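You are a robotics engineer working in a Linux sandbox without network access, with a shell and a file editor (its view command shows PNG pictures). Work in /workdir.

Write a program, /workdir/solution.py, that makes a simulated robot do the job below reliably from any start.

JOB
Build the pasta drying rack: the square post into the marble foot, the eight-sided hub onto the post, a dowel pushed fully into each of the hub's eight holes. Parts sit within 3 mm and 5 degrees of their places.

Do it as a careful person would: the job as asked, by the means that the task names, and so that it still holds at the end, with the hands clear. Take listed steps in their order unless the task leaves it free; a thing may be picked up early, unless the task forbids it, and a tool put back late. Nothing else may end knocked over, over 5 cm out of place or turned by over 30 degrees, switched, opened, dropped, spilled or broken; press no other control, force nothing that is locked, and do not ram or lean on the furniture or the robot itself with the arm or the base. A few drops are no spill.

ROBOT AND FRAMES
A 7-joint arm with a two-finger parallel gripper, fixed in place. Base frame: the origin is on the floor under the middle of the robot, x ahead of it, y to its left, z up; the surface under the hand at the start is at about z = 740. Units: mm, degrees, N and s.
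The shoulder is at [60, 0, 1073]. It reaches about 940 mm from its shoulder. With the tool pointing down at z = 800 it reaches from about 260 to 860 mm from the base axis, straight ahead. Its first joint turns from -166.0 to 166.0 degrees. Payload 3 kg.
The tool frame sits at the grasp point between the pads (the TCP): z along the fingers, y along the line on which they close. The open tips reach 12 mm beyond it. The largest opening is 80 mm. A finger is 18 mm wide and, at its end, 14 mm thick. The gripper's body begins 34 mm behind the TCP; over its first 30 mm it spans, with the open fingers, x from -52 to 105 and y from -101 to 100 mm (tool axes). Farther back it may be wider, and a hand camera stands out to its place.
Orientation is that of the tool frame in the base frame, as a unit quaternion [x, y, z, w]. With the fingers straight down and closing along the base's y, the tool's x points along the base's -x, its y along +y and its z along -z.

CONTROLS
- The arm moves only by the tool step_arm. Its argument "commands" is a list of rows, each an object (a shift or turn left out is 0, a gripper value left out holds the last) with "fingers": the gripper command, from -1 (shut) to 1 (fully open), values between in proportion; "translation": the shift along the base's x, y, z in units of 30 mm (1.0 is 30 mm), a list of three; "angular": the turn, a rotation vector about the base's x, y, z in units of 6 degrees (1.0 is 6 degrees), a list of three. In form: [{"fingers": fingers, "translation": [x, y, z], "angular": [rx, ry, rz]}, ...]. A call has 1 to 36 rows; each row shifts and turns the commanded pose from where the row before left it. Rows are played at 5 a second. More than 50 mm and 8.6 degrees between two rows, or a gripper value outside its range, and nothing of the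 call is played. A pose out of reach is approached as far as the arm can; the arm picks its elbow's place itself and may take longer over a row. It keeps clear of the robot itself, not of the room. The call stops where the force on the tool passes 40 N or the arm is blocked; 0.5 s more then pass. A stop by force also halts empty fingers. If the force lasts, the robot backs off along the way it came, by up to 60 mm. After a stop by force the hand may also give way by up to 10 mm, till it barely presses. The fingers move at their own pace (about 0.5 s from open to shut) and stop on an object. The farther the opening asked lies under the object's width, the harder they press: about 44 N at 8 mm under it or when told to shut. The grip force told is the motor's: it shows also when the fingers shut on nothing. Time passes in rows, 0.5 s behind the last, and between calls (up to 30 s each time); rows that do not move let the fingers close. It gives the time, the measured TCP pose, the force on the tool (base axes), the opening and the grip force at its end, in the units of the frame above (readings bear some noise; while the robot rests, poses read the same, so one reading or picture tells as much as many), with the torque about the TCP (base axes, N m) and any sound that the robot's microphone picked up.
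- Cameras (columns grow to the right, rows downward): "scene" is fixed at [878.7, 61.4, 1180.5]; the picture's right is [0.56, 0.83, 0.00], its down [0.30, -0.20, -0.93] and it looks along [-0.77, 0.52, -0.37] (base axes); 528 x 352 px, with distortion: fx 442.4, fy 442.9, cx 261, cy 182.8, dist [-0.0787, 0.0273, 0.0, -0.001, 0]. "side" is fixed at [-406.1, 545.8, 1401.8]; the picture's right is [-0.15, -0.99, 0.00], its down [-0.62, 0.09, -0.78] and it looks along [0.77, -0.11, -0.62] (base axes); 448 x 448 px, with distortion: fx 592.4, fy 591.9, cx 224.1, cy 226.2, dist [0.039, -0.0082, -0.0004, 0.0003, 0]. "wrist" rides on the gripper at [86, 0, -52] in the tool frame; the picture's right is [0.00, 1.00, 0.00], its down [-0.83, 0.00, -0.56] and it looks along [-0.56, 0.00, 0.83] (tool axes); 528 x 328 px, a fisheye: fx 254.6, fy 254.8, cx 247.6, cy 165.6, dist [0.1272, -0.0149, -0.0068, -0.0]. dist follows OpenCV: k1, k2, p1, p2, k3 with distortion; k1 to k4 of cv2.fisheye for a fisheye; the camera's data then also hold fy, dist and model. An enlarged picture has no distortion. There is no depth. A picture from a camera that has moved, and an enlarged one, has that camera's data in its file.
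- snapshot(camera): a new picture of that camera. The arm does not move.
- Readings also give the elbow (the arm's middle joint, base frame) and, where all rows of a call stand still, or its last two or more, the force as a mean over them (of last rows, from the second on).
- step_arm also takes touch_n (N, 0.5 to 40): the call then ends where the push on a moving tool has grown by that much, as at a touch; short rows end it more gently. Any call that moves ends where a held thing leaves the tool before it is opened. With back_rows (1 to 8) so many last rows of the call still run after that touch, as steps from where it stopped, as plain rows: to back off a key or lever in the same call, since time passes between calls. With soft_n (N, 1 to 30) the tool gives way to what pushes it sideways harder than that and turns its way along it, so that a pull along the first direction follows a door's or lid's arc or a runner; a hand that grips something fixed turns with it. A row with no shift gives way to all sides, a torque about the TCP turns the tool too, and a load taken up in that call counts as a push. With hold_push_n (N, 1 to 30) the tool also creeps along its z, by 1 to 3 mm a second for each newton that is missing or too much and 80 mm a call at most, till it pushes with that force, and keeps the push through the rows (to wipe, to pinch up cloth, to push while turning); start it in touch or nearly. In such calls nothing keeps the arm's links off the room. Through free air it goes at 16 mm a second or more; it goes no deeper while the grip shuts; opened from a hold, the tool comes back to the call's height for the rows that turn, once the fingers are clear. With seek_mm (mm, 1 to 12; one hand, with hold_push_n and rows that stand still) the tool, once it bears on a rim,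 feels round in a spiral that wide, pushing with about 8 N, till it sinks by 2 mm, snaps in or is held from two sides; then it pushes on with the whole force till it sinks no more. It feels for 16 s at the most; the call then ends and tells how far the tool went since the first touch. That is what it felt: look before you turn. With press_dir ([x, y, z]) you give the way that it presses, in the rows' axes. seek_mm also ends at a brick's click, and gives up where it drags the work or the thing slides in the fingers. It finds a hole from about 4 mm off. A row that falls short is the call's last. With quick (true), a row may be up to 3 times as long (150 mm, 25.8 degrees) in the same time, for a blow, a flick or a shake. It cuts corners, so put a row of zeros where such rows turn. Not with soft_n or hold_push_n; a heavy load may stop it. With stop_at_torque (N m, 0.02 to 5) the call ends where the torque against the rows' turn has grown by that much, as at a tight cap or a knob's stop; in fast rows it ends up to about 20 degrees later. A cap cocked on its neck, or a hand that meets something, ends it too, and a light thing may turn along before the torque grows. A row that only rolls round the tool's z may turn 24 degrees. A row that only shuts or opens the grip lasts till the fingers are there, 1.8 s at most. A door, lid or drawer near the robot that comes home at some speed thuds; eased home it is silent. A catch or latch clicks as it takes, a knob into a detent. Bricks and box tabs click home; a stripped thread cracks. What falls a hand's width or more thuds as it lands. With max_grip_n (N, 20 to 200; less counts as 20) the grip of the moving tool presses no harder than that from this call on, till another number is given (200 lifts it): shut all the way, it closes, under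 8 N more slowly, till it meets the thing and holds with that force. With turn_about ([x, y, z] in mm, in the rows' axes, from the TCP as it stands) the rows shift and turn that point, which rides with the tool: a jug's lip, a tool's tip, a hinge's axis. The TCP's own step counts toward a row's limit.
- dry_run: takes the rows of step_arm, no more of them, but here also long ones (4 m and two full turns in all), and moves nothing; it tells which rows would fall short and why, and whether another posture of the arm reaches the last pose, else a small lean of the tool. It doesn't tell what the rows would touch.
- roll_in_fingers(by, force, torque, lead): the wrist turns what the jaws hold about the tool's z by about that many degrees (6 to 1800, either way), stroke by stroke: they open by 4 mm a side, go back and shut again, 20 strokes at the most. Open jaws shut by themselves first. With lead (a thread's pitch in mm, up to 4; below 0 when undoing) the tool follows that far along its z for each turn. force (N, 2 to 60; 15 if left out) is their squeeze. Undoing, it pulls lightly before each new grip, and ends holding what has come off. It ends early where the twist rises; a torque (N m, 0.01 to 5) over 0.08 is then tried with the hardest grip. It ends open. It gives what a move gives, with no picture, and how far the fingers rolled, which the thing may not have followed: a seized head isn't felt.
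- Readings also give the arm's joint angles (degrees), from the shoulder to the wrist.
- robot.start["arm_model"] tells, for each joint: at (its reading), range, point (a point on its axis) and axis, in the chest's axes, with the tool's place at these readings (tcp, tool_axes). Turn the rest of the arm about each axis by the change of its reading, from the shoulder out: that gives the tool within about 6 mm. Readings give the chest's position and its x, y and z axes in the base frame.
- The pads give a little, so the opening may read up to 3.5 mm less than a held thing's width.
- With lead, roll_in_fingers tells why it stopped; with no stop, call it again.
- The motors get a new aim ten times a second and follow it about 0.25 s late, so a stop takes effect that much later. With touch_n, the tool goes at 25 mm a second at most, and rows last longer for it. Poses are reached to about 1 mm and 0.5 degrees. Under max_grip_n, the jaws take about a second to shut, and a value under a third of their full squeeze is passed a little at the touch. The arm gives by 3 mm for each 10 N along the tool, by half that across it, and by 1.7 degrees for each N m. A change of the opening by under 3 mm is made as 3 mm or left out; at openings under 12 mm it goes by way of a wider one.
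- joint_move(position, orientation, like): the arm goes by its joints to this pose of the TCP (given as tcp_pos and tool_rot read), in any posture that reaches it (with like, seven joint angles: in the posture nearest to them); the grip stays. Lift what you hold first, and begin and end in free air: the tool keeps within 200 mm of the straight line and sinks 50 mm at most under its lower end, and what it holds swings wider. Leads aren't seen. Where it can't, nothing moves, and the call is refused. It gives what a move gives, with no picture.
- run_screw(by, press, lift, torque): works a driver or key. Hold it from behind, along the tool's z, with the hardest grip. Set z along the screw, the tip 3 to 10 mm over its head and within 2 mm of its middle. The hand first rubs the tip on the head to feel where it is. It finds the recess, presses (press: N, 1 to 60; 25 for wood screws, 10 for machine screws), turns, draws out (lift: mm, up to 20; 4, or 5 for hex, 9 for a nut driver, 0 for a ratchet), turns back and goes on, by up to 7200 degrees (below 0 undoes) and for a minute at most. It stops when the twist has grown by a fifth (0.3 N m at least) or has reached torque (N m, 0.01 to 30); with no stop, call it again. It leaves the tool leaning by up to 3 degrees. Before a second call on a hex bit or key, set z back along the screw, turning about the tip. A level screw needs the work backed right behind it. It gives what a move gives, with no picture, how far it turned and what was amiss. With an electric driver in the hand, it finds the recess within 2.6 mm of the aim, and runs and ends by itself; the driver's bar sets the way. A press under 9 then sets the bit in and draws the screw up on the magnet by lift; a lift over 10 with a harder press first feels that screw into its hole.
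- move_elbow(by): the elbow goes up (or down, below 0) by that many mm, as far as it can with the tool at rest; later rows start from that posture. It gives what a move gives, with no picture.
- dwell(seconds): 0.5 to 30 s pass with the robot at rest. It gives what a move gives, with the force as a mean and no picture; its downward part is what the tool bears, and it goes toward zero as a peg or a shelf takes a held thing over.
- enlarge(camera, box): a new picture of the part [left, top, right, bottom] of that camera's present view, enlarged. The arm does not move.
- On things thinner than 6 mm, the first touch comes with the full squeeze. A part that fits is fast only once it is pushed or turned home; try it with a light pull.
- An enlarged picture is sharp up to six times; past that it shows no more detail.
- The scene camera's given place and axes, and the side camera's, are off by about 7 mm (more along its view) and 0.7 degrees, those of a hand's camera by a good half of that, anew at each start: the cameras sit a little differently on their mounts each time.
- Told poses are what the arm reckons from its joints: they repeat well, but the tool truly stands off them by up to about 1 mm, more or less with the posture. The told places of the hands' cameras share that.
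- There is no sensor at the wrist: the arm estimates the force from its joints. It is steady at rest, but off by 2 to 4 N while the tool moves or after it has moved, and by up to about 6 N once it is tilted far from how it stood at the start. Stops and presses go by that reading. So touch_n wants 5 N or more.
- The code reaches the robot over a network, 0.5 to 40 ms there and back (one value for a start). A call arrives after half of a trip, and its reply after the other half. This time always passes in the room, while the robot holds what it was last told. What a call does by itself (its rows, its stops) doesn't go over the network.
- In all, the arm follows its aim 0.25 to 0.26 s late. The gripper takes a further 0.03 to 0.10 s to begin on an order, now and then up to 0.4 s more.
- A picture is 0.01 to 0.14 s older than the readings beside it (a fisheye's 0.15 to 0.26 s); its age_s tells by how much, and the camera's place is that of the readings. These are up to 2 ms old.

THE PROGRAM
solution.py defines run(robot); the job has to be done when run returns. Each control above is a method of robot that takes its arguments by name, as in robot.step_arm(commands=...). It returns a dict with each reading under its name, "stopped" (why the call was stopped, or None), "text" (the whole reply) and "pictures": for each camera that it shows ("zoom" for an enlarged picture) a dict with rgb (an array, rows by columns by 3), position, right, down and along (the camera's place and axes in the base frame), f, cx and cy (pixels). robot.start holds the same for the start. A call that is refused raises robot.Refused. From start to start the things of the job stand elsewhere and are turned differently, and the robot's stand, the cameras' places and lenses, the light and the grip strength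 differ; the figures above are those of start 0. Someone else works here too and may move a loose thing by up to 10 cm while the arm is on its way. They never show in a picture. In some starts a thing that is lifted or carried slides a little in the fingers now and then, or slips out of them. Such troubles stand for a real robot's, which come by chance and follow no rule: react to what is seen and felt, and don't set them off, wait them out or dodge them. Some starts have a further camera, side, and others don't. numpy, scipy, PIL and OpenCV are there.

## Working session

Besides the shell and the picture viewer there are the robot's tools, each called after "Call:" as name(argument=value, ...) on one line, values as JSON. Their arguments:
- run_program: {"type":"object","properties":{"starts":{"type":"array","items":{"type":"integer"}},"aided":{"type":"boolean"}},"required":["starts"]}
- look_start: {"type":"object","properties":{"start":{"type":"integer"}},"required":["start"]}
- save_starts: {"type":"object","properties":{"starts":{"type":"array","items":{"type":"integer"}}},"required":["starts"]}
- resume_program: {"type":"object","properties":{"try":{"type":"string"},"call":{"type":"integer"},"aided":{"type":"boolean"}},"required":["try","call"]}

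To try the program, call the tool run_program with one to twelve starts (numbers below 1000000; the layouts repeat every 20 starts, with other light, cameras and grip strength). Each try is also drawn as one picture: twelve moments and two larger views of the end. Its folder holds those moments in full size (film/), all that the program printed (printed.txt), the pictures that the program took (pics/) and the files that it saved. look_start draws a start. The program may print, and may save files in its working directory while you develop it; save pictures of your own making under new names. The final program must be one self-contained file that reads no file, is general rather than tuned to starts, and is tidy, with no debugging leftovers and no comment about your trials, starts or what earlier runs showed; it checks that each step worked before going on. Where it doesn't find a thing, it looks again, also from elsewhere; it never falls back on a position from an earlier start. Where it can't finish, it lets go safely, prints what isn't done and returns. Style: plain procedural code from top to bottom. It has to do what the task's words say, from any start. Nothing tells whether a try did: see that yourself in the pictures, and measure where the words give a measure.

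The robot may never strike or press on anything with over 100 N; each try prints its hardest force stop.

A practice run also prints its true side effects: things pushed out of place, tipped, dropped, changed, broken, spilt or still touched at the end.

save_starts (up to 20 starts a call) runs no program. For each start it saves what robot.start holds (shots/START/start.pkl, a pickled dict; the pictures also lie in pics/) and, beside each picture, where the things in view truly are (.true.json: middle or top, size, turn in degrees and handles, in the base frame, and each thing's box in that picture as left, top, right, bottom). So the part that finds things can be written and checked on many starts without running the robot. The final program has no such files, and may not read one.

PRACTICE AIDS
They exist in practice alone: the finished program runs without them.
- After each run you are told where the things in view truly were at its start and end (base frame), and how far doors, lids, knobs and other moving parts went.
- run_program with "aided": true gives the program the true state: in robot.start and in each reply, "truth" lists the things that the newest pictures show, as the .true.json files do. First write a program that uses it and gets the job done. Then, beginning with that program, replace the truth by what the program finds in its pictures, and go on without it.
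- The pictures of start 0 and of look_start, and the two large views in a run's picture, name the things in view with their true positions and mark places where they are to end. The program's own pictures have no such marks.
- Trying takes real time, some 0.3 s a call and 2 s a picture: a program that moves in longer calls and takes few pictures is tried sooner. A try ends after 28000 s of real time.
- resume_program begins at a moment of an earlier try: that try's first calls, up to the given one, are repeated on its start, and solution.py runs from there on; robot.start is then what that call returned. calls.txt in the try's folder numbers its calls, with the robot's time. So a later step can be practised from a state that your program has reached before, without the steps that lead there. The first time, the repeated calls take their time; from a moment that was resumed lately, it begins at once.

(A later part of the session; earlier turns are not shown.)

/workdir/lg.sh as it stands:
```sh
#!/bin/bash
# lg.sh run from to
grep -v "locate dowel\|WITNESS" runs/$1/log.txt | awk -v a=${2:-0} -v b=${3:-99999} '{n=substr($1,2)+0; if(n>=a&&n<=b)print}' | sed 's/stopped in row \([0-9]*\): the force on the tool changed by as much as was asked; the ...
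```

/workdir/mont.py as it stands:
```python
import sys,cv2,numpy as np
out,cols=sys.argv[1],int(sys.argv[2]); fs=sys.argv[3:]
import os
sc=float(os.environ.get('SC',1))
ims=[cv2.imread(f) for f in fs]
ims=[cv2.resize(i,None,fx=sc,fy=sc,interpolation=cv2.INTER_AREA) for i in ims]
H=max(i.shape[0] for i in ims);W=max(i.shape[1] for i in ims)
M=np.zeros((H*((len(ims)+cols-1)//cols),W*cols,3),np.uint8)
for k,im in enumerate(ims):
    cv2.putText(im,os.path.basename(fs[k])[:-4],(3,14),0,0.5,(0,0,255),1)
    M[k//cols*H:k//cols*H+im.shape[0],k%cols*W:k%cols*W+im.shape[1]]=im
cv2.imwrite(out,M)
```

Call:
run_program(starts=[49,50,51,52,53,54,55,56,57,58,59], aided=false)

```text
start 49: the program ran to its end; ended at 767 s after 509 calls; force stops 0; side effects: none; picture: runs/032_start49/film.png
truly, at the start (base frame, mm): marble foot middle [380.0, 639.0, 767.0], turned -45.0 degrees; square post middle [531.0, 705.0, 752.0], turned -42.0 degrees; eight-sided hub middle [215.0, 576.0, 779.0], turned -58.0 degrees; dowel middle [389.0, 377.0, 758.0], turned 49.0 degrees; dowel middle [411.0, 402.0, 758.0], turned 49.0 degrees; dowel middle [434.0, 428.0, 758.0], turned 49.0 degrees; dowel middle [456.0, 453.0, 758.0], turned 49.0 degrees; dowel middle [478.0, 479.0, 758.0], turned 49.0 degrees; dowel middle [501.0, 504.0, 758.0], turned 49.0 degrees; dowel middle [523.0, 530.0, 758.0], turned 49.0 degrees; dowel middle [546.0, 555.0, 758.0], turned 49.0 degrees; dowel rest middle [468.0, 467.0, 749.0], turned -41.0 degrees; whey pan middle [615.0, 290.0, 751.0], turned 45.0 degrees; curd mould middle [686.0, 148.0, 773.0], turned 45.0 degrees; brown mailer right inner wall middle [202.0, 695.0, 741.0], turned to 0.0 degrees (shut 90.0, open 0.0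)
truly, at the end (base frame, mm): marble foot middle [380.0, 639.0, 767.0], turned -45.0 degrees; square post middle [380.0, 639.0, 866.0], turned 45.0 degrees; eight-sided hub middle [380.0, 639.0, 997.0], turned -45.0 degrees; dowel middle [380.0, 541.0, 996.0], turned 19.0 degrees; dowel middle [449.0, 569.0, 995.0], turned 59.0 degrees; dowel middle [310.0, 570.0, 995.0], turned -30.0 degrees; dowel middle [478.0, 638.0, 996.0], turned 95.0 degrees; dowel middle [450.0, 709.0, 995.0], turned 139.0 degrees; dowel middle [282.0, 640.0, 995.0], turned -76.0 degrees; dowel middle [380.0, 738.0, 996.0], turned -20.0 degrees; dowel middle [310.0, 708.0, 995.0], turned 37.0 degrees
truly, parts that move: brown mailer right inner wall turns from 90 (shut) to 0 (open) degrees: 0 at the start, 0 to 0 on the way, 0 at the end; brown mailer right wall top turns from 90 (shut) to 0 (open) degrees: 0 at the start, 0 to 0 on the way, 0 at the end; brown mailer right outer wall turns from 90 (shut) to 0 (open) degrees: -0 at the start, -0 to -0 on the way, -0 at the end; brown mailer right back ear turns from 90 (shut) to 0 (open) degrees: 0 at the start, 0 to 0 on the way, 0 at the end; brown mailer right front ear turns from 90 (shut) to 0 (open) degrees: -0 at the start, -0 to -0 on the way, -0 at the end; brown mailer right lid wing turns from 90 (shut) to 0 (open) degrees: 0 at the start, 0 to 0 on the way, 0 at the end
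The rack is built.

start 50: the program ran to its end; ended at 710 s after 490 calls; force stops 0; side effects: none; picture: runs/032_start50/film.png
truly, at the start (base frame, mm): marble foot middle [309.0, 564.0, 767.0], turned -47.0 degrees; square post middle [427.0, 646.0, 752.0], turned -49.0 degrees; eight-sided hub middle [196.0, 451.0, 779.0], turned 118.0 degrees; dowel middle [304.0, 306.0, 758.0], turned 40.0 degrees; dowel middle [330.0, 327.0, 758.0], turned 40.0 degrees; dowel middle [356.0, 349.0, 758.0], turned 40.0 degrees; dowel middle [382.0, 371.0, 758.0], turned 40.0 degrees; dowel middle [408.0, 393.0, 758.0], turned 40.0 degrees; dowel middle [434.0, 415.0, 758.0], turned 40.0 degrees; dowel middle [460.0, 436.0, 758.0], turned 40.0 degrees; dowel middle [486.0, 458.0, 758.0], turned 40.0 degrees; dowel rest middle [396.0, 383.0, 749.0], turned -50.0 degrees; whey pan middle [544.0, 219.0, 751.0], turned 45.0 degrees; curd mould middle [615.0, 78.0, 773.0], turned 45.0 degrees; follower disc middle [700.0, 163.0, 754.0], turned 45.0 degrees
truly, at the end (base frame, mm): marble foot middle [309.0, 564.0, 767.0], turned -47.0 degrees; square post middle [309.0, 564.0, 866.0], turned 133.0 degrees; eight-sided hub middle [309.0, 564.0, 997.0], turned 133.0 degrees; dowel middle [306.0, 466.0, 995.0], turned 11.0 degrees; dowel middle [376.0, 493.0, 995.0], turned 58.0 degrees; dowel middle [237.0, 498.0, 995.0], turned -31.0 degrees; dowel middle [407.0, 562.0, 995.0], turned 104.0 degrees; dowel middle [380.0, 632.0, 995.0], turned 150.0 degrees; dowel middle [211.0, 568.0, 995.0], turned -77.0 degrees; dowel middle [311.0, 662.0, 995.0], turned -168.0 degrees; dowel middle [242.0, 636.0, 996.0], turned -116.0 degrees
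truly, parts that move: brown mailer right inner wall turns from 90 (shut) to 0 (open) degrees: 0 at the start, 0 to 0 on the way, 0 at the end; brown mailer right wall top turns from 90 (shut) to 0 (open) degrees: 0 at the start, 0 to 0 on the way, 0 at the end; brown mailer right outer wall turns from 90 (shut) to 0 (open) degrees: -0 at the start, -0 to -0 on the way, -0 at the end; brown mailer right back ear turns from 90 (shut) to 0 (open) degrees: 0 at the start, 0 to 0 on the way, 0 at the end; brown mailer right lid wing turns from 90 (shut) to 0 (open) degrees: 0 at the start, 0 to 0 on the way, 0 at the end; brown mailer right front ear turns from 90 (shut) to 0 (open) degrees: -0 at the start, -0 to -0 on the way, -0 at the end
The rack is built.

start 51: the program ran to its end; ended at 694 s after 465 calls; force stops 0; side effects: none; picture: runs/032_start51/film.png
truly, at the start (base frame, mm): marble foot middle [186.0, 573.0, 767.0], turned -40.0 degrees; square post middle [350.0, 670.0, 752.0], turned -44.0 degrees; eight-sided hub middle [98.0, 441.0, 779.0], turned 61.0 degrees; dowel middle [263.0, 304.0, 758.0], turned 48.0 degrees; dowel middle [286.0, 329.0, 758.0], turned 48.0 degrees; dowel middle [308.0, 354.0, 758.0], turned 48.0 degrees; dowel middle [331.0, 379.0, 758.0], turned 48.0 degrees; dowel middle [354.0, 405.0, 758.0], turned 48.0 degrees; dowel middle [377.0, 430.0, 758.0], turned 48.0 degrees; dowel middle [400.0, 455.0, 758.0], turned 48.0 degrees; dowel middle [423.0, 480.0, 758.0], turned 48.0 degrees; whey pan middle [438.0, 255.0, 751.0], turned 45.0 degrees; curd mould middle [509.0, 113.0, 773.0], turned 45.0 degrees; dowel rest middle [343.0, 393.0, 749.0], turned -42.0 degrees; follower disc middle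 [594.0, 198.0, 754.0], turned 45.0 degrees; press base middle [640.0, 435.0, 856.0], turned 45.0 degrees
truly, at the end (base frame, mm): marble foot middle [186.0, 573.0, 767.0], turned -40.0 degrees; square post middle [186.0, 573.0, 866.0], turned 140.0 degrees; eight-sided hub middle [186.0, 573.0, 997.0], turned 50.0 degrees; dowel middle [194.0, 475.0, 996.0], turned 10.0 degrees; dowel middle [261.0, 510.0, 995.0], turned 67.0 degrees; dowel middle [284.0, 581.0, 996.0], turned 113.0 degrees; dowel middle [123.0, 498.0, 995.0], turned -24.0 degrees; dowel middle [249.0, 648.0, 995.0], turned 156.0 degrees; dowel middle [88.0, 565.0, 995.0], turned -70.0 degrees; dowel middle [178.0, 671.0, 995.0], turned -159.0 degrees; dowel middle [111.0, 636.0, 996.0], turned -112.0 degrees
truly, parts that move: brown mailer right inner wall turns from 90 (shut) to 0 (open) degrees: 0 at the start, 0 to 0 on the way, 0 at the end; brown mailer right wall top turns from 90 (shut) to 0 (open) degrees: 0 at the start, 0 to 0 on the way, 0 at the end; brown mailer right outer wall turns from 90 (shut) to 0 (open) degrees: -0 at the start, -0 to -0 on the way, -0 at the end; brown mailer right back ear turns from 90 (shut) to 0 (open) degrees: 0 at the start, 0 to 0 on the way, 0 at the end; brown mailer right front ear turns from 90 (shut) to 0 (open) degrees: -0 at the start, -0 to -0 on the way, -0 at the end; brown mailer right lid wing turns from 90 (shut) to 0 (open) degrees: 0 at the start, 0 to 0 on the way, 0 at the end
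The rack is built.

start 52: the program ran to its end; ended at 731 s after 495 calls; force stops 0; side effects: none; picture: runs/032_start52/film.png
truly, at the start (base frame, mm): marble foot middle [261.0, 665.0, 767.0], turned -153.0 degrees; square post middle [373.0, 750.0, 752.0], turned -36.0 degrees; eight-sided hub middle [179.0, 508.0, 779.0], turned 120.0 degrees; dowel middle [278.0, 393.0, 758.0], turned 37.0 degrees; dowel middle [305.0, 413.0, 758.0], turned 37.0 degrees; dowel middle [332.0, 433.0, 758.0], turned 37.0 degrees; dowel middle [360.0, 454.0, 758.0], turned 37.0 degrees; dowel middle [387.0, 474.0, 758.0], turned 37.0 degrees; dowel middle [414.0, 494.0, 758.0], turned 37.0 degrees; dowel middle [442.0, 514.0, 758.0], turned 37.0 degrees; dowel middle [469.0, 535.0, 758.0], turned 37.0 degrees; dowel rest middle [374.0, 464.0, 749.0], turned -53.0 degrees
truly, at the end (base frame, mm): marble foot middle [261.0, 665.0, 767.0], turned -153.0 degrees; square post middle [260.0, 665.0, 866.0], turned 117.0 degrees; eight-sided hub middle [261.0, 665.0, 997.0], turned 117.0 degrees; dowel middle [305.0, 577.0, 996.0], turned 155.0 degrees; dowel middle [230.0, 571.0, 995.0], turned -3.0 degrees; dowel middle [354.0, 635.0, 995.0], turned 89.0 degrees; dowel middle [348.0, 709.0, 996.0], turned 122.0 degrees; dowel middle [173.0, 621.0, 995.0], turned -48.0 degrees; dowel middle [291.0, 758.0, 995.0], turned 179.0 degrees; dowel middle [167.0, 695.0, 995.0], turned -93.0 degrees; dowel middle [216.0, 752.0, 996.0], turned 9.0 degrees
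truly, parts that move: brown mailer right inner wall turns from 90 (shut) to 0 (open) degrees: 0 at the start, 0 to 0 on the way, 0 at the end; brown mailer right wall top turns from 90 (shut) to 0 (open) degrees: 0 at the start, 0 to 0 on the way, 0 at the end; brown mailer right outer wall turns from 90 (shut) to 0 (open) degrees: -0 at the start, -0 to -0 on the way, -0 at the end; brown mailer right back ear turns from 90 (shut) to 0 (open) degrees: 0 at the start, 0 to 0 on the way, 0 at the end; brown mailer right front ear turns from 90 (shut) to 0 (open) degrees: -0 at the start, -0 to -0 on the way, -0 at the end; brown mailer right lid wing turns from 90 (shut) to 0 (open) degrees: 0 at the start, 0 to 0 on the way, 0 at the end
The rack is built.

start 53: the program ran to its end; ended at 859 s after 574 calls; force stops 0; side effects: none; picture: runs/032_start53/film.png
truly, at the start (base frame, mm): marble foot middle [387.0, 641.0, 767.0], turned 50.0 degrees; square post middle [515.0, 712.0, 752.0], turned -41.0 degrees; eight-sided hub middle [225.0, 543.0, 779.0], turned -14.0 degrees; dowel middle [384.0, 356.0, 758.0], turned 39.0 degrees; dowel middle [410.0, 377.0, 758.0], turned 39.0 degrees; dowel middle [436.0, 399.0, 758.0], turned 39.0 degrees; dowel middle [462.0, 421.0, 758.0], turned 39.0 degrees; dowel middle [489.0, 442.0, 758.0], turned 39.0 degrees; dowel middle [515.0, 464.0, 758.0], turned 39.0 degrees; dowel middle [541.0, 485.0, 758.0], turned 39.0 degrees; dowel middle [568.0, 507.0, 758.0], turned 39.0 degrees; curd mould middle [686.0, 149.0, 773.0], turned 45.0 degrees; whey pan middle [615.0, 290.0, 751.0], turned 45.0 degrees; dowel rest middle [476.0, 432.0, 749.0], turned -51.0 degrees; follower disc middle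 [771.0, 234.0, 754.0], turned 45.0 degrees
truly, at the end (base frame, mm): marble foot middle [387.0, 641.0, 767.0], turned 51.0 degrees; square post middle [387.0, 641.0, 866.0], turned 141.0 degrees; eight-sided hub middle [387.0, 641.0, 997.0], turned -39.0 degrees; dowel middle [397.0, 544.0, 996.0], turned 80.0 degrees; dowel middle [463.0, 579.0, 995.0], turned 67.0 degrees; dowel middle [325.0, 565.0, 995.0], turned -24.0 degrees; dowel middle [484.0, 651.0, 996.0], turned 101.0 degrees; dowel middle [449.0, 718.0, 996.0], turned 146.0 degrees; dowel middle [289.0, 632.0, 995.0], turned -69.0 degrees; dowel middle [377.0, 739.0, 996.0], turned -14.0 degrees; dowel middle [311.0, 704.0, 995.0], turned -112.0 degrees
truly, parts that move: brown mailer right inner wall turns from 90 (shut) to 0 (open) degrees: 0 at the start, 0 to 0 on the way, 0 at the end; brown mailer right wall top turns from 90 (shut) to 0 (open) degrees: 0 at the start, 0 to 0 on the way, 0 at the end; brown mailer right outer wall turns from 90 (shut) to 0 (open) degrees: -0 at the start, -0 to -0 on the way, -0 at the end; brown mailer right back ear turns from 90 (shut) to 0 (open) degrees: 0 at the start, 0 to 0 on the way, 0 at the end; brown mailer right front ear turns from 90 (shut) to 0 (open) degrees: -0 at the start, -0 to -0 on the way, -0 at the end; brown mailer right lid wing turns from 90 (shut) to 0 (open) degrees: 0 at the start, 0 to 0 on the way, 0 at the end
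The rack is built.

start 54: the program ran to its end; ended at 918 s after 866 calls; force stops 0; side effects: none; picture: runs/032_start54/film.png
truly, at the start (base frame, mm): marble foot middle [306.0, 636.0, 767.0], turned -50.0 degrees; square post middle [464.0, 683.0, 752.0], turned -36.0 degrees; eight-sided hub middle [204.0, 516.0, 779.0], turned -161.0 degrees; dowel middle [366.0, 345.0, 758.0], turned 53.0 degrees; dowel middle [387.0, 373.0, 758.0], turned 53.0 degrees; dowel middle [407.0, 400.0, 758.0], turned 53.0 degrees; dowel middle [427.0, 427.0, 758.0], turned 53.0 degrees; dowel middle [447.0, 455.0, 758.0], turned 53.0 degrees; dowel middle [468.0, 482.0, 758.0], turned 53.0 degrees; dowel middle [488.0, 509.0, 758.0], turned 53.0 degrees; dowel middle [508.0, 536.0, 758.0], turned 53.0 degrees; brown mailer right front ear middle [20.0, 684.0, 741.0], turned to -0.0 degrees (shut 90.0, open 0.0); brown mailer right inner wall middle [132.0, 695.0, 741.0], turned to 0.0 degrees (shut 90.0, open 0.0); brown mailer right wall top middle [109.0, 717.0, 741.0], turned to 0.0 degrees (shut 90.0, open 0.0); brown mailer right outer wall middle [86.0, 740.0, 741.0], turned to -0.0 degrees (shut 90.0, open 0.0); brown mailer front wall middle [-66.0, 768.0, 741.0], turned to 0.0 degrees (shut 90.0, open 0.0)
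truly, at the end (base frame, mm): marble foot middle [306.0, 636.0, 767.0], turned -50.0 degrees; square post middle [306.0, 636.0, 866.0], turned 40.0 degrees; eight-sided hub middle [306.0, 636.0, 997.0], turned -140.0 degrees; dowel middle [297.0, 539.0, 996.0], turned 126.0 degrees; dowel middle [370.0, 546.0, 772.0], turned 37.0 degrees; dowel middle [404.0, 629.0, 996.0], turned 104.0 degrees; dowel middle [150.0, 663.0, 746.0], turned -45.0 degrees; dowel middle [382.0, 698.0, 995.0], turned 133.0 degrees; dowel middle [314.0, 734.0, 995.0], turned -31.0 degrees; dowel middle [208.0, 645.0, 995.0], turned -81.0 degrees; dowel middle [242.0, 711.0, 995.0], turned -123.0 degrees
truly, parts that move: brown mailer right front ear turns from 90 (shut) to 0 (open) degrees: -0 at the start, -0 to -0 on the way, 0 at the end; brown mailer right inner wall turns from 90 (shut) to 0 (open) degrees: 0 at the start, 0 to 0 on the way, 0 at the end; brown mailer right wall top turns from 90 (shut) to 0 (open) degrees: 0 at the start, 0 to 0 on the way, 0 at the end; brown mailer right outer wall turns from 90 (shut) to 0 (open) degrees: -0 at the start, -0 to -0 on the way, -0 at the end; brown mailer front wall turns from 90 (shut) to 0 (open) degrees: 0 at the start, 0 to 0 on the way, 0 at the end; brown mailer right back ear turns from 90 (shut) to 0 (open) degrees: 0 at the start, 0 to 0 on the way, 0 at the end; brown mailer right lid wing turns from 90 (shut) to 0 (open) degrees: 0 at the start, 0 to 0 on the way, 0 at the end
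Trouble: a dowel is out of its hole.
Trouble: no dowel can be gripped so as to reach an empty hole.
Trouble: no dowel can be gripped so as to reach an empty hole.
Trouble: no dowel can be gripped so as to reach an empty hole.
Trouble: no dowel can be gripped so as to reach an empty hole.
Trouble: no dowel can be gripped so as to reach an empty hole.
Not done: no dowel in 2 of the holes; 1 of the dowels may not be fully in.

start 55: the program ran to its end; ended at 744 s after 496 calls; force stops 0; side effects: none; picture: runs/032_start55/film.png
truly, at the start (base frame, mm): marble foot middle [340.0, 675.0, 767.0], turned -125.0 degrees; square post middle [465.0, 764.0, 752.0], turned -45.0 degrees; eight-sided hub middle [222.0, 557.0, 779.0], turned -50.0 degrees; dowel middle [384.0, 392.0, 758.0], turned 45.0 degrees; dowel middle [408.0, 416.0, 758.0], turned 45.0 degrees; dowel middle [432.0, 440.0, 758.0], turned 45.0 degrees; dowel middle [456.0, 464.0, 758.0], turned 45.0 degrees; dowel middle [480.0, 488.0, 758.0], turned 45.0 degrees; dowel middle [504.0, 512.0, 758.0], turned 45.0 degrees; dowel middle [529.0, 536.0, 758.0], turned 45.0 degrees; dowel middle [553.0, 560.0, 758.0], turned 45.0 degrees; curd mould middle [651.0, 184.0, 773.0], turned 45.0 degrees
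truly, at the end (base frame, mm): marble foot middle [340.0, 676.0, 767.0], turned -125.0 degrees; square post middle [340.0, 675.0, 866.0], turned 55.0 degrees; eight-sided hub middle [340.0, 676.0, 997.0], turned -35.0 degrees; dowel middle [357.0, 579.0, 996.0], turned 101.0 degrees; dowel middle [420.0, 619.0, 995.0], turned 71.0 degrees; dowel middle [284.0, 595.0, 995.0], turned -23.0 degrees; dowel middle [437.0, 692.0, 996.0], turned 104.0 degrees; dowel middle [397.0, 756.0, 996.0], turned -149.0 degrees; dowel middle [243.0, 659.0, 995.0], turned -64.0 degrees; dowel middle [323.0, 772.0, 996.0], turned -11.0 degrees; dowel middle [260.0, 732.0, 995.0], turned -111.0 degrees
truly, parts that move: brown mailer right inner wall turns from 90 (shut) to 0 (open) degrees: 0 at the start, 0 to 0 on the way, 0 at the end; brown mailer right wall top turns from 90 (shut) to 0 (open) degrees: 0 at the start, 0 to 0 on the way, 0 at the end; brown mailer right outer wall turns from 90 (shut) to 0 (open) degrees: -0 at the start, -0 to -0 on the way, -0 at the end; brown mailer right back ear turns from 90 (shut) to 0 (open) degrees: 0 at the start, 0 to 0 on the way, 0 at the end; brown mailer right front ear turns from 90 (shut) to 0 (open) degrees: -0 at the start, -0 to -0 on the way, -0 at the end; brown mailer right lid wing turns from 90 (shut) to 0 (open) degrees: 0 at the start, 0 to 0 on the way, 0 at the end
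The rack is built.

start 56: the program ran to its end; ended at 888 s after 637 calls; force stops 0; side effects: none; picture: runs/032_start56/film.png
truly, at the start (base frame, mm): marble foot middle [259.0, 593.0, 767.0], turned -115.0 degrees; square post middle [436.0, 639.0, 752.0], turned -45.0 degrees; eight-sided hub middle [167.0, 439.0, 779.0], turned 128.0 degrees; dowel middle [314.0, 287.0, 758.0], turned 53.0 degrees; dowel middle [335.0, 315.0, 758.0], turned 53.0 degrees; dowel middle [355.0, 342.0, 758.0], turned 53.0 degrees; dowel middle [376.0, 369.0, 758.0], turned 53.0 degrees; dowel middle [396.0, 396.0, 758.0], turned 53.0 degrees; dowel middle [417.0, 423.0, 758.0], turned 53.0 degrees; dowel middle [437.0, 450.0, 758.0], turned 53.0 degrees; dowel middle [457.0, 478.0, 758.0], turned 53.0 degrees; whey pan middle [509.0, 255.0, 751.0], turned 45.0 degrees; dowel rest middle [386.0, 383.0, 749.0], turned -37.0 degrees; curd mould middle [580.0, 113.0, 773.0], turned 45.0 degrees; follower disc middle [665.0, 198.0, 754.0], turned 45.0 degrees; press base middle [710.0, 435.0, 856.0], turned 45.0 degrees
truly, at the end (base frame, mm): marble foot middle [259.0, 594.0, 767.0], turned -114.0 degrees; square post middle [259.0, 593.0, 866.0], turned 156.0 degrees; eight-sided hub middle [259.0, 594.0, 997.0], turned 156.0 degrees; dowel middle [293.0, 502.0, 995.0], turned 31.0 degrees; dowel middle [348.0, 553.0, 995.0], turned 80.0 degrees; dowel middle [218.0, 504.0, 995.0], turned -10.0 degrees; dowel middle [350.0, 628.0, 995.0], turned 126.0 degrees; dowel middle [167.0, 559.0, 995.0], turned -55.0 degrees; dowel middle [299.0, 683.0, 995.0], turned 171.0 degrees; dowel middle [224.0, 686.0, 995.0], turned 21.0 degrees; dowel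 middle [169.0, 634.0, 995.0], turned -99.0 degrees
truly, parts that move: brown mailer right inner wall turns from 90 (shut) to 0 (open) degrees: 0 at the start, 0 to 0 on the way, 0 at the end; brown mailer right wall top turns from 90 (shut) to 0 (open) degrees: 0 at the start, 0 to 0 on the way, 0 at the end; brown mailer right outer wall turns from 90 (shut) to 0 (open) degrees: -0 at the start, -0 to -0 on the way, -0 at the end; brown mailer right front ear turns from 90 (shut) to 0 (open) degrees: -0 at the start, -0 to -0 on the way, -0 at the end; brown mailer right back ear turns from 90 (shut) to 0 (open) degrees: 0 at the start, 0 to 0 on the way, 0 at the end; brown mailer right lid wing turns from 90 (shut) to 0 (open) degrees: 0 at the start, 0 to 0 on the way, 0 at the end
Trouble: the dowel slipped out of the fingers.
Trouble: the dowel slipped out of the fingers.
The rack is built.

start 57: the program ran to its end; ended at 782 s after 543 calls; force stops 0; side effects: none; picture: runs/032_start57/film.png
truly, at the start (base frame, mm): marble foot middle [320.0, 555.0, 767.0], turned -51.0 degrees; square post middle [491.0, 653.0, 752.0], turned -53.0 degrees; eight-sided hub middle [163.0, 501.0, 779.0], turned 135.0 degrees; dowel middle [388.0, 329.0, 758.0], turned 42.0 degrees; dowel middle [413.0, 352.0, 758.0], turned 42.0 degrees; dowel middle [439.0, 374.0, 758.0], turned 42.0 degrees; dowel middle [464.0, 397.0, 758.0], turned 42.0 degrees; dowel middle [489.0, 420.0, 758.0], turned 42.0 degrees; dowel middle [515.0, 442.0, 758.0], turned 42.0 degrees; dowel middle [540.0, 465.0, 758.0], turned 42.0 degrees; dowel middle [565.0, 488.0, 758.0], turned 42.0 degrees; brown mailer right front ear middle [56.0, 648.0, 741.0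], turned to -0.0 degrees (shut 90.0, open 0.0); brown mailer right inner wall middle [167.0, 660.0, 741.0], turned to 0.0 degrees (shut 90.0, open 0.0); brown mailer right wall top middle [145.0, 682.0, 741.0], turned to 0.0 degrees (shut 90.0, open 0.0); brown mailer right outer wall middle [122.0, 705.0, 741.0], turned to -0.0 degrees (shut 90.0, open 0.0); brown mailer front wall middle [-31.0, 733.0, 741.0], turned to 0.0 degrees (shut 90.0, open 0.0)
truly, at the end (base frame, mm): marble foot middle [320.0, 555.0, 767.0], turned -51.0 degrees; square post middle [320.0, 555.0, 866.0], turned 129.0 degrees; eight-sided hub middle [320.0, 555.0, 997.0], turned 129.0 degrees; dowel middle [383.0, 479.0, 995.0], turned -157.0 degrees; dowel middle [311.0, 458.0, 995.0], turned 10.0 degrees; dowel middle [418.0, 546.0, 995.0], turned 101.0 degrees; dowel middle [396.0, 618.0, 995.0], turned 145.0 degrees; dowel middle [245.0, 493.0, 995.0], turned -35.0 degrees; dowel middle [330.0, 653.0, 995.0], turned -171.0 degrees; dowel middle [223.0, 565.0, 995.0], turned -80.0 degrees; dowel middle [258.0, 631.0, 996.0], turned -123.0 degrees
truly, parts that move: brown mailer right front ear turns from 90 (shut) to 0 (open) degrees: -0 at the start, -0 to -0 on the way, -0 at the end; brown mailer right inner wall turns from 90 (shut) to 0 (open) degrees: 0 at the start, 0 to 0 on the way, 0 at the end; brown mailer right wall top turns from 90 (shut) to 0 (open) degrees: 0 at the start, 0 to 0 on the way, 0 at the end; brown mailer right outer wall turns from 90 (shut) to 0 (open) degrees: -0 at the start, -0 to -0 on the way, -0 at the end; brown mailer front wall turns from 90 (shut) to 0 (open) degrees: 0 at the start, 0 to 0 on the way, 0 at the end; brown mailer right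 back ear turns from 90 (shut) to 0 (open) degrees: 0 at the start, 0 to 0 on the way, 0 at the end; brown mailer right lid wing turns from 90 (shut) to 0 (open) degrees: 0 at the start, 0 to 0 on the way, 0 at the end
The rack is built.

start 58: the program ran to its end; ended at 868 s after 560 calls; force stops 0; side effects: none; picture: runs/032_start58/film.png
truly, at the start (base frame, mm): marble foot middle [353.0, 679.0, 767.0], turned -50.0 degrees; square post middle [487.0, 716.0, 752.0], turned -41.0 degrees; eight-sided hub middle [278.0, 511.0, 779.0], turned -154.0 degrees; dowel middle [386.0, 392.0, 758.0], turned 53.0 degrees; dowel middle [406.0, 419.0, 758.0], turned 53.0 degrees; dowel middle [427.0, 446.0, 758.0], turned 53.0 degrees; dowel middle [447.0, 473.0, 758.0], turned 53.0 degrees; dowel middle [467.0, 501.0, 758.0], turned 53.0 degrees; dowel middle [488.0, 528.0, 758.0], turned 53.0 degrees; dowel middle [508.0, 555.0, 758.0], turned 53.0 degrees; dowel middle [529.0, 582.0, 758.0], turned 53.0 degrees; dowel rest middle [458.0, 488.0, 749.0], turned -37.0 degrees
truly, at the end (base frame, mm): marble foot middle [240.0, 700.0, 767.0], turned -50.0 degrees; square post middle [240.0, 700.0, 866.0], turned 130.0 degrees; eight-sided hub middle [240.0, 700.0, 997.0], turned -140.0 degrees; dowel middle [303.0, 624.0, 996.0], turned 59.0 degrees; dowel middle [231.0, 602.0, 995.0], turned 10.0 degrees; dowel middle [338.0, 690.0, 995.0], turned 100.0 degrees; dowel middle [316.0, 761.0, 995.0], turned 133.0 degrees; dowel middle [164.0, 637.0, 995.0], turned -35.0 degrees; dowel middle [249.0, 797.0, 995.0], turned -18.0 degrees; dowel middle [143.0, 711.0, 995.0], turned -83.0 degrees; dowel middle [178.0, 775.0, 996.0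], turned 22.0 degrees
truly, parts that move: brown mailer right inner wall turns from 90 (shut) to 0 (open) degrees: 0 at the start, 0 to 0 on the way, -0 at the end; brown mailer right wall top turns from 90 (shut) to 0 (open) degrees: 0 at the start, 0 to 0 on the way, -0 at the end; brown mailer right outer wall turns from 90 (shut) to 0 (open) degrees: -0 at the start, -0 to -0 on the way, 0 at the end; brown mailer right back ear turns from 90 (shut) to 0 (open) degrees: 0 at the start, 0 to 0 on the way, 0 at the end; brown mailer right front ear turns from 90 (shut) to 0 (open) degrees: -0 at the start, -0 to -0 on the way, 0 at the end; brown mailer right lid wing turns from 90 (shut) to 0 (open) degrees: 0 at the start, 0 to 0 on the way, 0 at the end
Trouble: the hub can't be made out in the hand.
The rack is built.

start 59: the program ran to its end; ended at 937 s after 652 calls; force stops 0; side effects: none; picture: runs/032_start59/film.png
truly, at the start (base frame, mm): marble foot middle [413.0, 609.0, 767.0], turned 132.0 degrees; square post middle [578.0, 642.0, 752.0], turned -40.0 degrees; eight-sided hub middle [310.0, 465.0, 779.0], turned -130.0 degrees; dowel middle [408.0, 332.0, 758.0], turned 42.0 degrees; dowel middle [434.0, 355.0, 758.0], turned 42.0 degrees; dowel middle [459.0, 378.0, 758.0], turned 42.0 degrees; dowel middle [484.0, 400.0, 758.0], turned 42.0 degrees; dowel middle [509.0, 423.0, 758.0], turned 42.0 degrees; dowel middle [535.0, 446.0, 758.0], turned 42.0 degrees; dowel middle [560.0, 468.0, 758.0], turned 42.0 degrees; dowel middle [585.0, 491.0, 758.0], turned 42.0 degrees; brown mailer right front ear middle [126.0, 648.0, 741.0], turned to -0.0 degrees (shut 90.0, open 0.0); brown mailer right inner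 wall middle [237.0, 660.0, 741.0], turned to 0.0 degrees (shut 90.0, open 0.0); brown mailer right wall top middle [215.0, 682.0, 741.0], turned to 0.0 degrees (shut 90.0, open 0.0); brown mailer right outer wall middle [192.0, 705.0, 741.0], turned to -0.0 degrees (shut 90.0, open 0.0); brown mailer front wall middle [40.0, 733.0, 741.0], turned to 0.0 degrees (shut 90.0, open 0.0)
truly, at the end (base frame, mm): marble foot middle [412.0, 609.0, 767.0], turned 132.0 degrees; square post middle [412.0, 609.0, 866.0], turned 132.0 degrees; eight-sided hub middle [412.0, 609.0, 997.0], turned -138.0 degrees; dowel middle [407.0, 511.0, 996.0], turned 20.0 degrees; dowel middle [478.0, 536.0, 995.0], turned 56.0 degrees; dowel middle [339.0, 544.0, 995.0], turned -35.0 degrees; dowel middle [510.0, 604.0, 996.0], turned 92.0 degrees; dowel middle [485.0, 675.0, 996.0], turned 138.0 degrees; dowel middle [314.0, 615.0, 995.0], turned -77.0 degrees; dowel middle [417.0, 707.0, 995.0], turned -23.0 degrees; dowel middle [346.0, 682.0, 995.0], turned -122.0 degrees
truly, parts that move: brown mailer right front ear turns from 90 (shut) to 0 (open) degrees: -0 at the start, -0 to -0 on the way, -0 at the end; brown mailer right inner wall turns from 90 (shut) to 0 (open) degrees: 0 at the start, 0 to 0 on the way, 0 at the end; brown mailer right wall top turns from 90 (shut) to 0 (open) degrees: 0 at the start, 0 to 0 on the way, 0 at the end; brown mailer right outer wall turns from 90 (shut) to 0 (open) degrees: -0 at the start, -0 to -0 on the way, -0 at the end; brown mailer front wall turns from 90 (shut) to 0 (open) degrees: 0 at the start, 0 to 0 on the way, 0 at the end; brown mailer right back ear turns from 90 (shut) to 0 (open) degrees: 0 at the start, 0 to 0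 on the way, 0 at the end; brown mailer right lid wing turns from 90 (shut) to 0 (open) degrees: 0 at the start, 0 to 0 on the way, 0 at the end
Trouble: the fingers didn't get hold of the hub.
Trouble: the post isn't where it was.
Trouble: the post isn't where it was.
Trouble: the post isn't where it was.
Trouble: the hub slipped out of the fingers.
The rack is built.
```

```bash
cd /workdir; W=260 ./lg.sh 032_start54 100 620 | grep -v "jump\|plan grip\|close_in\|spoke" | cut -c1-270 | head -100
```

```text
[110 72s] == pick_post cpu 10
[122 101s]   grasped post miss [-0.12  0.34  0.19] [-0.14  0.18  0.24] op 24.0 F [-0.92 -0.58  1.4 ] q [ 65.  70.  -3.  55.   2.  48. 101.]
[125 103s]   in hand post tip [-164.73   -0.65    7.47] change [ 0.58 -0.65 -1.47] turn [-0.4  -0.04  0.03] op 24.0 q 0.88 d079 d080 roll -6 [463.7 682.9 791.8] z[0.785, -0.62, 0.0] x-128.5 
[127 108s] == stand_post cpu 12
[133 120s]   locate foot [307.4 636.4 737.9] z[0.001, 0.003, 1.0] x39.9 moved [ 0.8  0.7 -1.6] q 0.97 d081 
[137 125s]   in hand post tip [-164.71   -0.82    7.94] change [ 0.03 -0.16  0.47] turn [-0.33  0.14  0.05] op 24.0 q 0.91 d082 d083 roll -6 [307.6 636.5 938.3] z[-0.001, 0.001, -1.0] x-140.4 
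[142 132s]    STOPPED step_arm {'touch_n': 12} row 4 touch F [-3.3, -2.5, -1.9] tcp [301.8, 631.0, 960.5]
[143 133s]   pressed 4.9 3 [307.7 635.9 915.8] z[0.003, -0.005, -1.0] x-139.2 [-2.8 -2.8  5.9]
[144 134s]   pressed 4.9 3 [307.6 637.7 914. ] z[-0.004, 0.002, -1.0] x-137.0 [-3.2 -2.9  1.5]
[145 136s]   pressed 4.9 3 [307.5 637.6 913.7] z[-0.002, 0.001, -1.0] x-138.4 [-3.8 -3.5  5.5]
[146 137s]   pressed 4.9 3 [306.9 636.9 910.4] z[-0.003, 0.0, -1.0] x-140.0 [-3.7  0.1 -3.3]
[147 141s]   pressed 11.9 20 [306.5 637.3 866.6] z[-0.006, -0.001, -1.0] x-140.0 [-5.32 -0.16  4.81]
[150 145s]   seat True left 2.8 F [-4.69  2.35 -3.32]
[153 149s]   locate foot with the post [307.4 635.4 739.1] z[0.001, 0.002, 1.0] x40.1 moved [ 0.1 -1.   1.3] q 0.84 d084 
[153 149s] == pick_hub cpu 13
[160 161s]   locate hub [204.3 516.5 739. ] z[-0.001, 0.004, 1.0] x18.9 moved [0.1 1.6 0.4] q 0.89 d085 
[165 170s]   grasped hub miss [-0.46  0.3   0.02] [ 0.17  0.08 -0.05] op 25.6 F [-0.57 -0.2   0.93] q [ 74.  25.   0. 140.  -0.  -3.   0.]
[167 172s]   in hand hub tip [20.69 -0.36 65.37] change [-1.21 -0.23 -0.08] turn [-0.46 -0.53 -0.07] op 25.6 q 0.69 d086
[167 172s]   collar [0.59, 0.07] d087
[167 172s] == mount_hub cpu 13
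[175 182s]   post top [306.27 635.9  986.57] [306.4 636.2 866.6] z[0.001, 0.002, -1.0] x40.8 q 0.99 d088 d089 
[177 185s]   in hand hub tip [20.94 -0.36 65.28] change [ 0.24 -0.01 -0.09] turn [0.11 0.29 0.23] op 25.4 q 0.76 d090
[183 198s]   pressed 15.0 20 [306.3 637.  957.2] z[-0.003, -0.005, 1.0] x40.7 [-0.85 -0.53 13.28]
[187 203s]   seat True left -1.1 F [-0.14 -0.89  0.63]
[190 207s]   locate hub [306.6 636.  957.1] z[-0.003, 0.002, 1.0] x40.2 moved [ 0.7  0.3 -0.3] q 0.92 d091 
[190 207s] == pick_dowel cpu 13
[203 232s]   grasped dowel miss [ 0.22 -0.5   0.05] [-0.11  0.41  0.16] op 10.7 F [-0.26 -0.37  1.43] q [51. 50.  0. 92. 14. 36. 76.]
[206 238s] == insert_dowel 2 cpu 14
[210 246s]   locate hub [306.7 635.4 957.4] z[-0.004, -0.001, 1.0] x40.3 moved [ 0.1 -0.6  0.2] q 0.97 d094 
[214 252s]   in hand dowel tip [53.25 -0.65 15.61] change [-0.62 -0.65  1.7 ] turn [-0.   -0.38  0.03] op 10.7 q 0.95 d095 d096
[229 274s]   PUSH hole 2 dir 62 len 55 pitch -171 roll -0 from [1.4 0.1 1.6] f0 1.0 1:0.9 4:0.7 7:-0.0 10:0.2 13:0.7 16:1.3 19:0.5 21:1.7 24:2.9 25:4.3 28:7.2 -> True q [ 74.  36.   2.  74.  -8.  74. -52.]
[232 279s] == pick_dowel cpu 14
[245 302s]   grasped dowel miss [-0.82  0.51  0.57] [-0.12  0.02  0.3 ] op 10.9 F [ 0.09 -0.22  1.51] q [  48.   45.    3.  101.   12.   31. -103.]
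[248 308s] == insert_dowel 3 cpu 15
[252 317s]   locate hub [306.5 635.1 957.2] z[-0.007, 0.008, 1.0] x40.2 moved [-0.2 -0.3 -0.1] q 0.89 d099 
[256 322s]   in hand dowel tip [-52.75  -0.61  13.44] change [-0.3  -0.61 -0.47] turn [-0.   -0.39 -0.03] op 10.9 q 0.90 d100 d101
[271 345s]   PUSH hole 3 dir 106 len 54 pitch -8 roll -0 from [ 1.4 -0.8  1.7] f0 1.0 1:0.6 4:-0.6 7:-0.0 10:0.3 13:0.6 17:0.6 19:0.9 22:1.5 25:2.3 26:4.9 28:6.7 -> True q [ 73.  24.   4.  96. -11.  60.  87.]
[274 350s] == pick_dowel cpu 15
[287 376s]   grasped dowel miss [ 0.49 -0.01  0.31] [-0.09  0.19  0.01] op 10.9 F [-0.33 -0.45  1.15] q [ 51.  41.   1. 110. -18.  27. -75.]
[290 382s] == insert_dowel 1 cpu 16
[294 389s]   locate hub [305.8 636.3 957.5] z[-0.013, 0.016, 1.0] x40.2 moved [-0.7  1.2  0.3] q 0.91 d104 
[298 394s]   in hand dowel tip [-53.71  -0.79  -1.43] change [ 0.2  -0.79 -0.24] turn [-0.01  0.08  0.07] op 10.9 q -0.83 d105 d106
[312 416s]   PUSH hole 1 dir 16 len 54 pitch 8 roll 13 from [0.6 0.3 2.2] f0 1.3 0:-0.5 4:-0.4 6:-0.7 10:-2.0 13:-1.7 16:-0.9 19:-0.8 22:-0.1 25:0.4 26:4.3 -> True q [  71.   34.    2.   83.  -15.   54. -186.]
[315 420s] == pick_dowel cpu 17
[328 443s]   grasped dowel miss [-0.11 -0.16  0.56] [ 0.26  0.03 -0.17] op 10.9 F [-1.18 -0.74  1.34] q [  48.   37.    4.  118.   16.   23. -107.]
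[331 450s] == insert_dowel 0 cpu 17
[335 455s]   locate hub [305.  636.6 957.1] z[-0.019, 0.018, 1.0] x40.3 moved [-0.8  0.3 -0.4] q 0.93 d109 
[339 461s]   in hand dowel tip [-54.    -0.42  14.06] change [-0.64 -0.42 -0.17] turn [-0.04 -0.45 -0.26] op 10.9 q 0.92 d110 d111
[353 480s]   PUSH hole 0 dir -29 len 55 pitch -8 roll -22 from [1.  0.6 1.7] f0 0.2 1:0.3 4:-1.5 7:-1.6 10:0.1 13:-0.2 16:-0.4 18:0.2 21:-0.3 24:1.8 26:4.5 -> True q [  61.   39.   -0.   73.   25.   69. -170.]
[356 485s] == pick_dowel cpu 18
[369 508s]   grasped dowel miss [ 0.06  0.28 -0.25] [ 0.04 -0.23 -0.  ] op 10.9 F [-0.52  0.07 -0.02] q [  48.   34.    3.  124.   19.   19. -110.]
[372 514s] == insert_dowel 4 cpu 18
[376 521s]   locate hub [305.8 636.1 957.3] z[-0.007, 0.021, 1.0] x40.2 moved [ 0.7 -0.5  0.2] q 0.88 d114 
[380 527s]   in hand dowel tip [-53.15  -0.67   9.57] change [ 0.27 -0.67 -3.51] turn [ 0.01 -3.78  0.07] op 10.9 q 0.95 d115 d116
[382 527s]   in hand dowel tip [-67.84  -1.92  15.87] change [-14.69  -1.25   6.3 ] turn [0.09 2.02 0.47] op 10.9 q 0.89 d117 d118
[394 544s]   PUSH hole 4 dir 151 len 69 pitch -6 roll -1 from [0.3 0.1 2.4] f0 1.8 1:-2.3 4:-1.0 7:-1.4 9:-0.6 12:-1.9 16:-1.4 17:2.0 20:5.3 -> True q [ 69.  12.   6. 114.  -7.  50.  38.]
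[396 547s]     heard: thud
[397 550s] == pick_dowel cpu 19
[410 573s]   grasped dowel miss [ 0.27 -0.51  0.57] [ 0.1  -0.08  0.05] op 10.9 F [-0.22  0.36  1.46] q [  49.   30.    3.  131.   24.   16. -115.]
[413 580s] == insert_dowel 7 cpu 20
[415 582s]   locate hub [304.8 636.6 957.3] z[-0.006, 0.029, 1.0] x40.6 moved [-1.   0.5 -0. ] q 0.91 d121 
[419 588s]   in hand dowel tip [-54.73  -0.49  14.22] change [-0.82 -0.49  0.06] turn [-0.02 -0.35 -0.17] op 10.9 q 0.92 d122 d123
[433 606s]   PUSH hole 7 dir -73 len 56 pitch -8 roll 2 from [1.1 0.2 2.5] f0 -0.1 1:0.4 4:0.2 7:0.0 10:0.1 13:0.4 16:0.4 19:0.4 22:1.1 24:3.8 25:5.7 -> True q [  60.   34.    3.   78.    4.   72. -114.]
[436 612s] == pick_dowel cpu 20
[449 634s]   grasped dowel miss [-0.67 -0.61  0.52] [ 0.17 -0.19  0.21] op 10.9 F [-0.94  0.35  1.73] q [  49.   27.    4.  137.   29.   13. -120.]
[452 640s] == insert_dowel 6 cpu 21
[456 645s]   locate hub [306.4 635.5 957.3] z[-0.009, 0.018, 1.0] x40.1 moved [ 1.6 -1.1 -0. ] q 0.91 d126 
[460 650s]   in hand dowel tip [-52.98  -0.58  11.21] change [ 0.25 -0.58 -2.82] turn [ 0.01 -3.16 -0.01] op 11.0 q 0.87 d127 d128
[462 650s]   in hand dowel tip [-67.81  -1.8   17.73] change [-14.83  -1.23   6.52] turn [0.08 2.01 0.46] op 11.0 q 0.88 d129 d130
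[474 670s]   PUSH hole 6 dir -119 len 69 pitch -7 roll 0 from [1.5 0.2 2.7] f0 0.5 1:0.0 4:-0.5 6:-1.0 10:0.5 13:1.1 15:0.1 17:2.2 18:5.9 -> True q [ 62.  19.  -1. 103.   7.  57. -74.]
[477 676s] == pick_dowel cpu 22
[490 698s]   grasped dowel miss [-0.96 -0.01  0.12] [-0.03 -0.1   0.08] op 10.8 F [-1.1  -0.56  1.04] q [  64.   26.   -4.  140.   80.    8. -162.]
[493 704s] == insert_dowel 5 cpu 23
[497 710s]   locate hub [305.5 636.6 957.6] z[-0.004, 0.029, 1.0] x40.0 moved [-0.9  1.1  0.3] q 0.86 d133 
[501 715s]   in hand dowel tip [-52.47  -0.67  13.14] change [ 0.23 -0.67 -0.44] turn [ 0.   -0.32  0.02] op 10.8 q 0.97 d134 d135
[514 735s]   PUSH hole 5 dir -164 len 54 pitch -8 roll -0 from [ 0.9 -0.4  2. ] f0 -0.2 1:-0.6 4:1.0 7:0.8 10:1.6 13:2.0 16:1.7 19:1.3 22:0.9 24:6.5 -> True q [ 65.  13.   2. 113.   1.  48. -19.]
[517 740s] == inspect_rack cpu 23
[521 749s]   locate hub [306.7 635.3 957.8] z[-0.001, 0.007, 1.0] x40.2 moved [ 1.2 -1.2  0.3] q 0.87 d136 
[531 752s]   locate hub [306.7 634.8 956.6] z[-0.003, 0.009, 1.0] x40.2 moved [-0.1 -0.6 -1.3] q 0.96 d137 
[539 752s]   holes {2: 22.7, 3: 21.2, 1: 21.3, 0: 21.4, 7: 21.0, 5: 23.1}
[539 752s] !! TROUBLE a dowel is out of its hole ['_run_module_as_main', '_run_code', 'build'] q 0.94 d154 d155
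[539 752s] == survey cpu 25
[542 756s]   locate hub [306.7 635.2 957.9] z[-0.001, 0.006, 1.0] x-4.8 moved [ 0.5 -1.5  2.7] q 0.87 d156 
[542 756s] == inspect_rack cpu 26
[543 756s]   locate hub [306.6 635.2 957.8] z[-0.0, 0.006, 1.0] x40.2 moved [-0.   0.  -0.1] q 0.88 d157 
[553 760s]   locate hub [306.2 634.9 956.9] z[-0.002, 0.008, 1.0] x40.2 moved [-0.4 -0.4 -0.9] q 0.93 d158 
[561 760s]   holes {2: 23.3, 3: 19.8, 1: 21.6, 0: 21.4, 7: 20.6, 5: 23.3}
[600 779s] == pick_dowel cpu 32
[600 779s] !! TROUBLE no dowel can be gripped so as to reach an empty hole ['_run_code', 'build', 'pick_dowel', 'plan_next_dowel'] q 0.85 d204
[600 779s] == survey cpu 34
[605 787s]   locate hub [306.8 635.2 957.5] z[-0.0, 0.005, 1.0] x-4.8 moved [ 0.5 -1.5  2.2] q 0.87 d205 
[605 787s] == inspect_rack cpu 35
[606 787s]   locate hub [306.7 635.2 957.3] z[-0.001, 0.006, 1.0] x40.2 moved [-0.1  0.  -0.2] q 0.88 d206 
[616 790s]   locate hub [306.  635.2 955.9] z[-0.003, 0.008, 1.0] x40.2 moved [-0.7 -0.  -1.4] q 0.94 d207 
```

View /workdir/runs/032_start54/film.png

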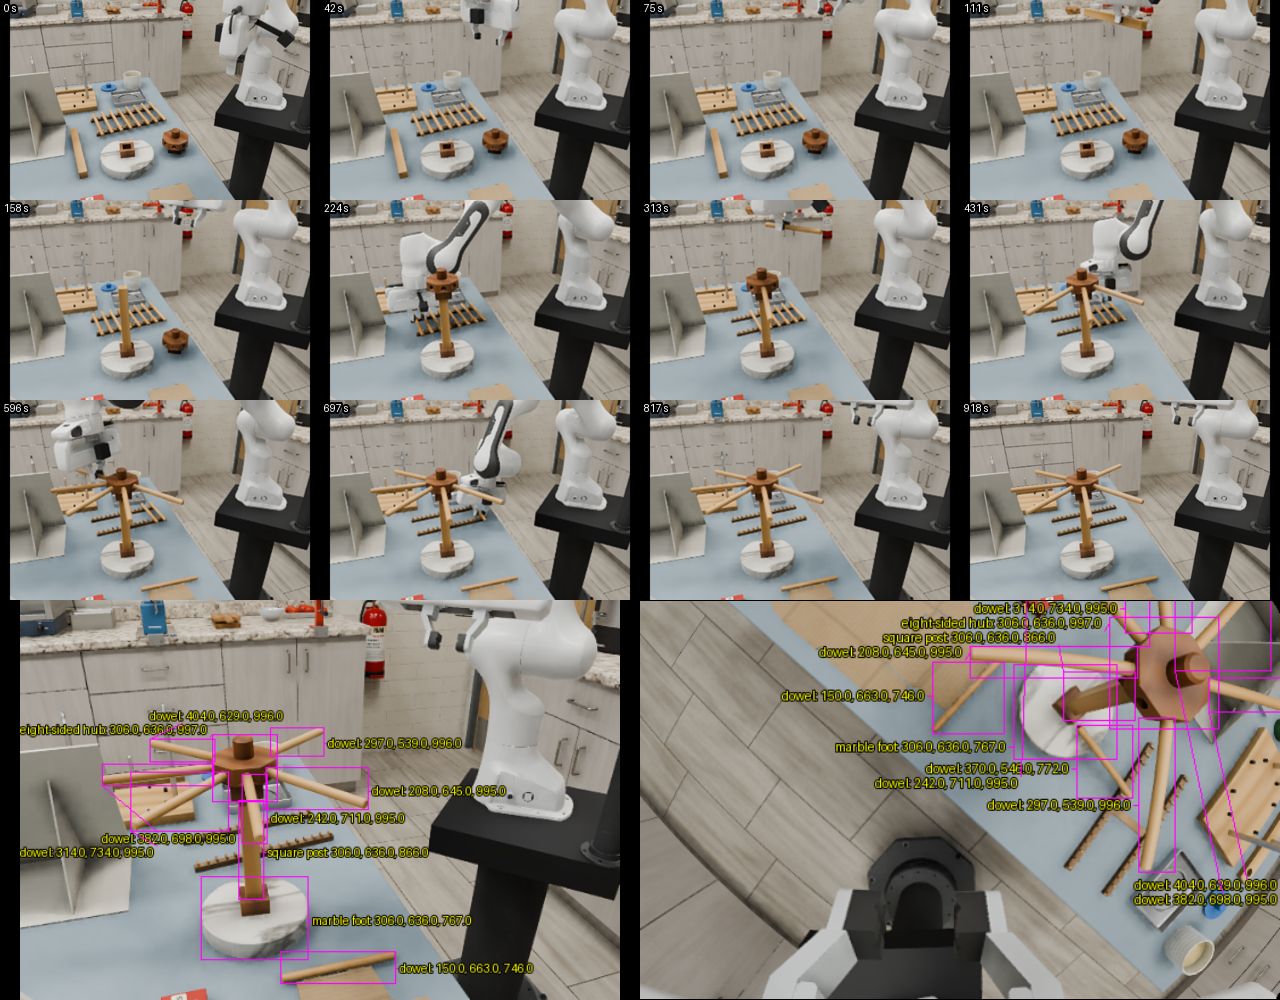

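```bash
cd /workdir && R=runs/032_start54; SC=1 python3 mont.py tmp/m.png 4 $R/d115* $R/d116* $R/d117* $R/d118* $R/d127* $R/d128* $R/d129* $R/d130* $R/d110* $R/d111* $R/d134* $R/d135*; W=200 ./lg.sh 032_start54 0 110 | grep -v jump | head -40; grep -c "locate dowel" $R/log.txt
```

```text
[0 0s] == survey cpu 0
[5 10s]   locate foot [301.2 639.6 737.5] z[0.0, -0.002, 1.0] x39.5 moved [ 0.2 -1.9  2.2] q 0.95 d001 
[9 15s]   locate foot [299.9 638.5 739.3] z[0.0, -0.002, 1.0] x39.5 moved [-1.3 -1.1  1.8] q 1.00 d002 
[11 17s]   locate foot [299.7 639.  738.2] z[0.0, -0.005, 1.0] x39.5 moved [-0.2  0.5 -1.1] q 0.97 d003 
[13 20s]   locate foot [305.2 643.1 737.4] z[-0.001, -0.002, 1.0] x39.6 moved [ 5.5  4.1 -0.8] q 0.91 d004 
[19 32s]   locate foot [314.4 635.7 737.1] z[-0.001, -0.005, 1.0] x39.4 moved [ 9.2 -7.4 -0.3] q 0.92 d005 
[21 35s]   locate foot [308.9 629.3 739.6] z[-0.001, -0.004, 1.0] x39.6 moved [-5.5 -6.4  2.4] q 0.89 d006 
[23 38s]   locate foot [313.9 634.2 736.6] z[-0.002, -0.002, 1.0] x39.4 moved [ 5.   4.9 -3. ] q 0.86 d007 
[25 40s]   locate foot [314.5 633.7 736.7] z[-0.002, 0.001, 1.0] x39.5 moved [ 0.6 -0.5  0.1] q 0.92 d008 
[25 40s]   mount [ 6.39  0.37 -1.41] [-0.1   0.28 -0.46] foot [306.5 635.7 739.5] z[0.0, 0.0, 1.0] x40.0 misfit 0.55 
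[31 50s]   locate post [464.2 681.7 751.5] z[-0.783, 0.622, -0.004] x67.8 moved [-0.4 -2.  -0. ] q 0.99 d009 
[33 50s]   locate hub [204.2 514.9 738.6] z[-0.003, 0.001, 1.0] x19.0 moved [ 0.5 -1.8 -0.1] q 0.99 d010 
[110 72s] == pick_post cpu 10
[110 72s]   plan grip [428.3 709.  760.3] z[0.068, 0.08, -0.995] x141.5 held [-45.   0.   9.] z[-1.0, 0.0, 0.0] x180.0 q [ 66.  44.  -2.  91.   0.  39. 103.] merit 17
224
```

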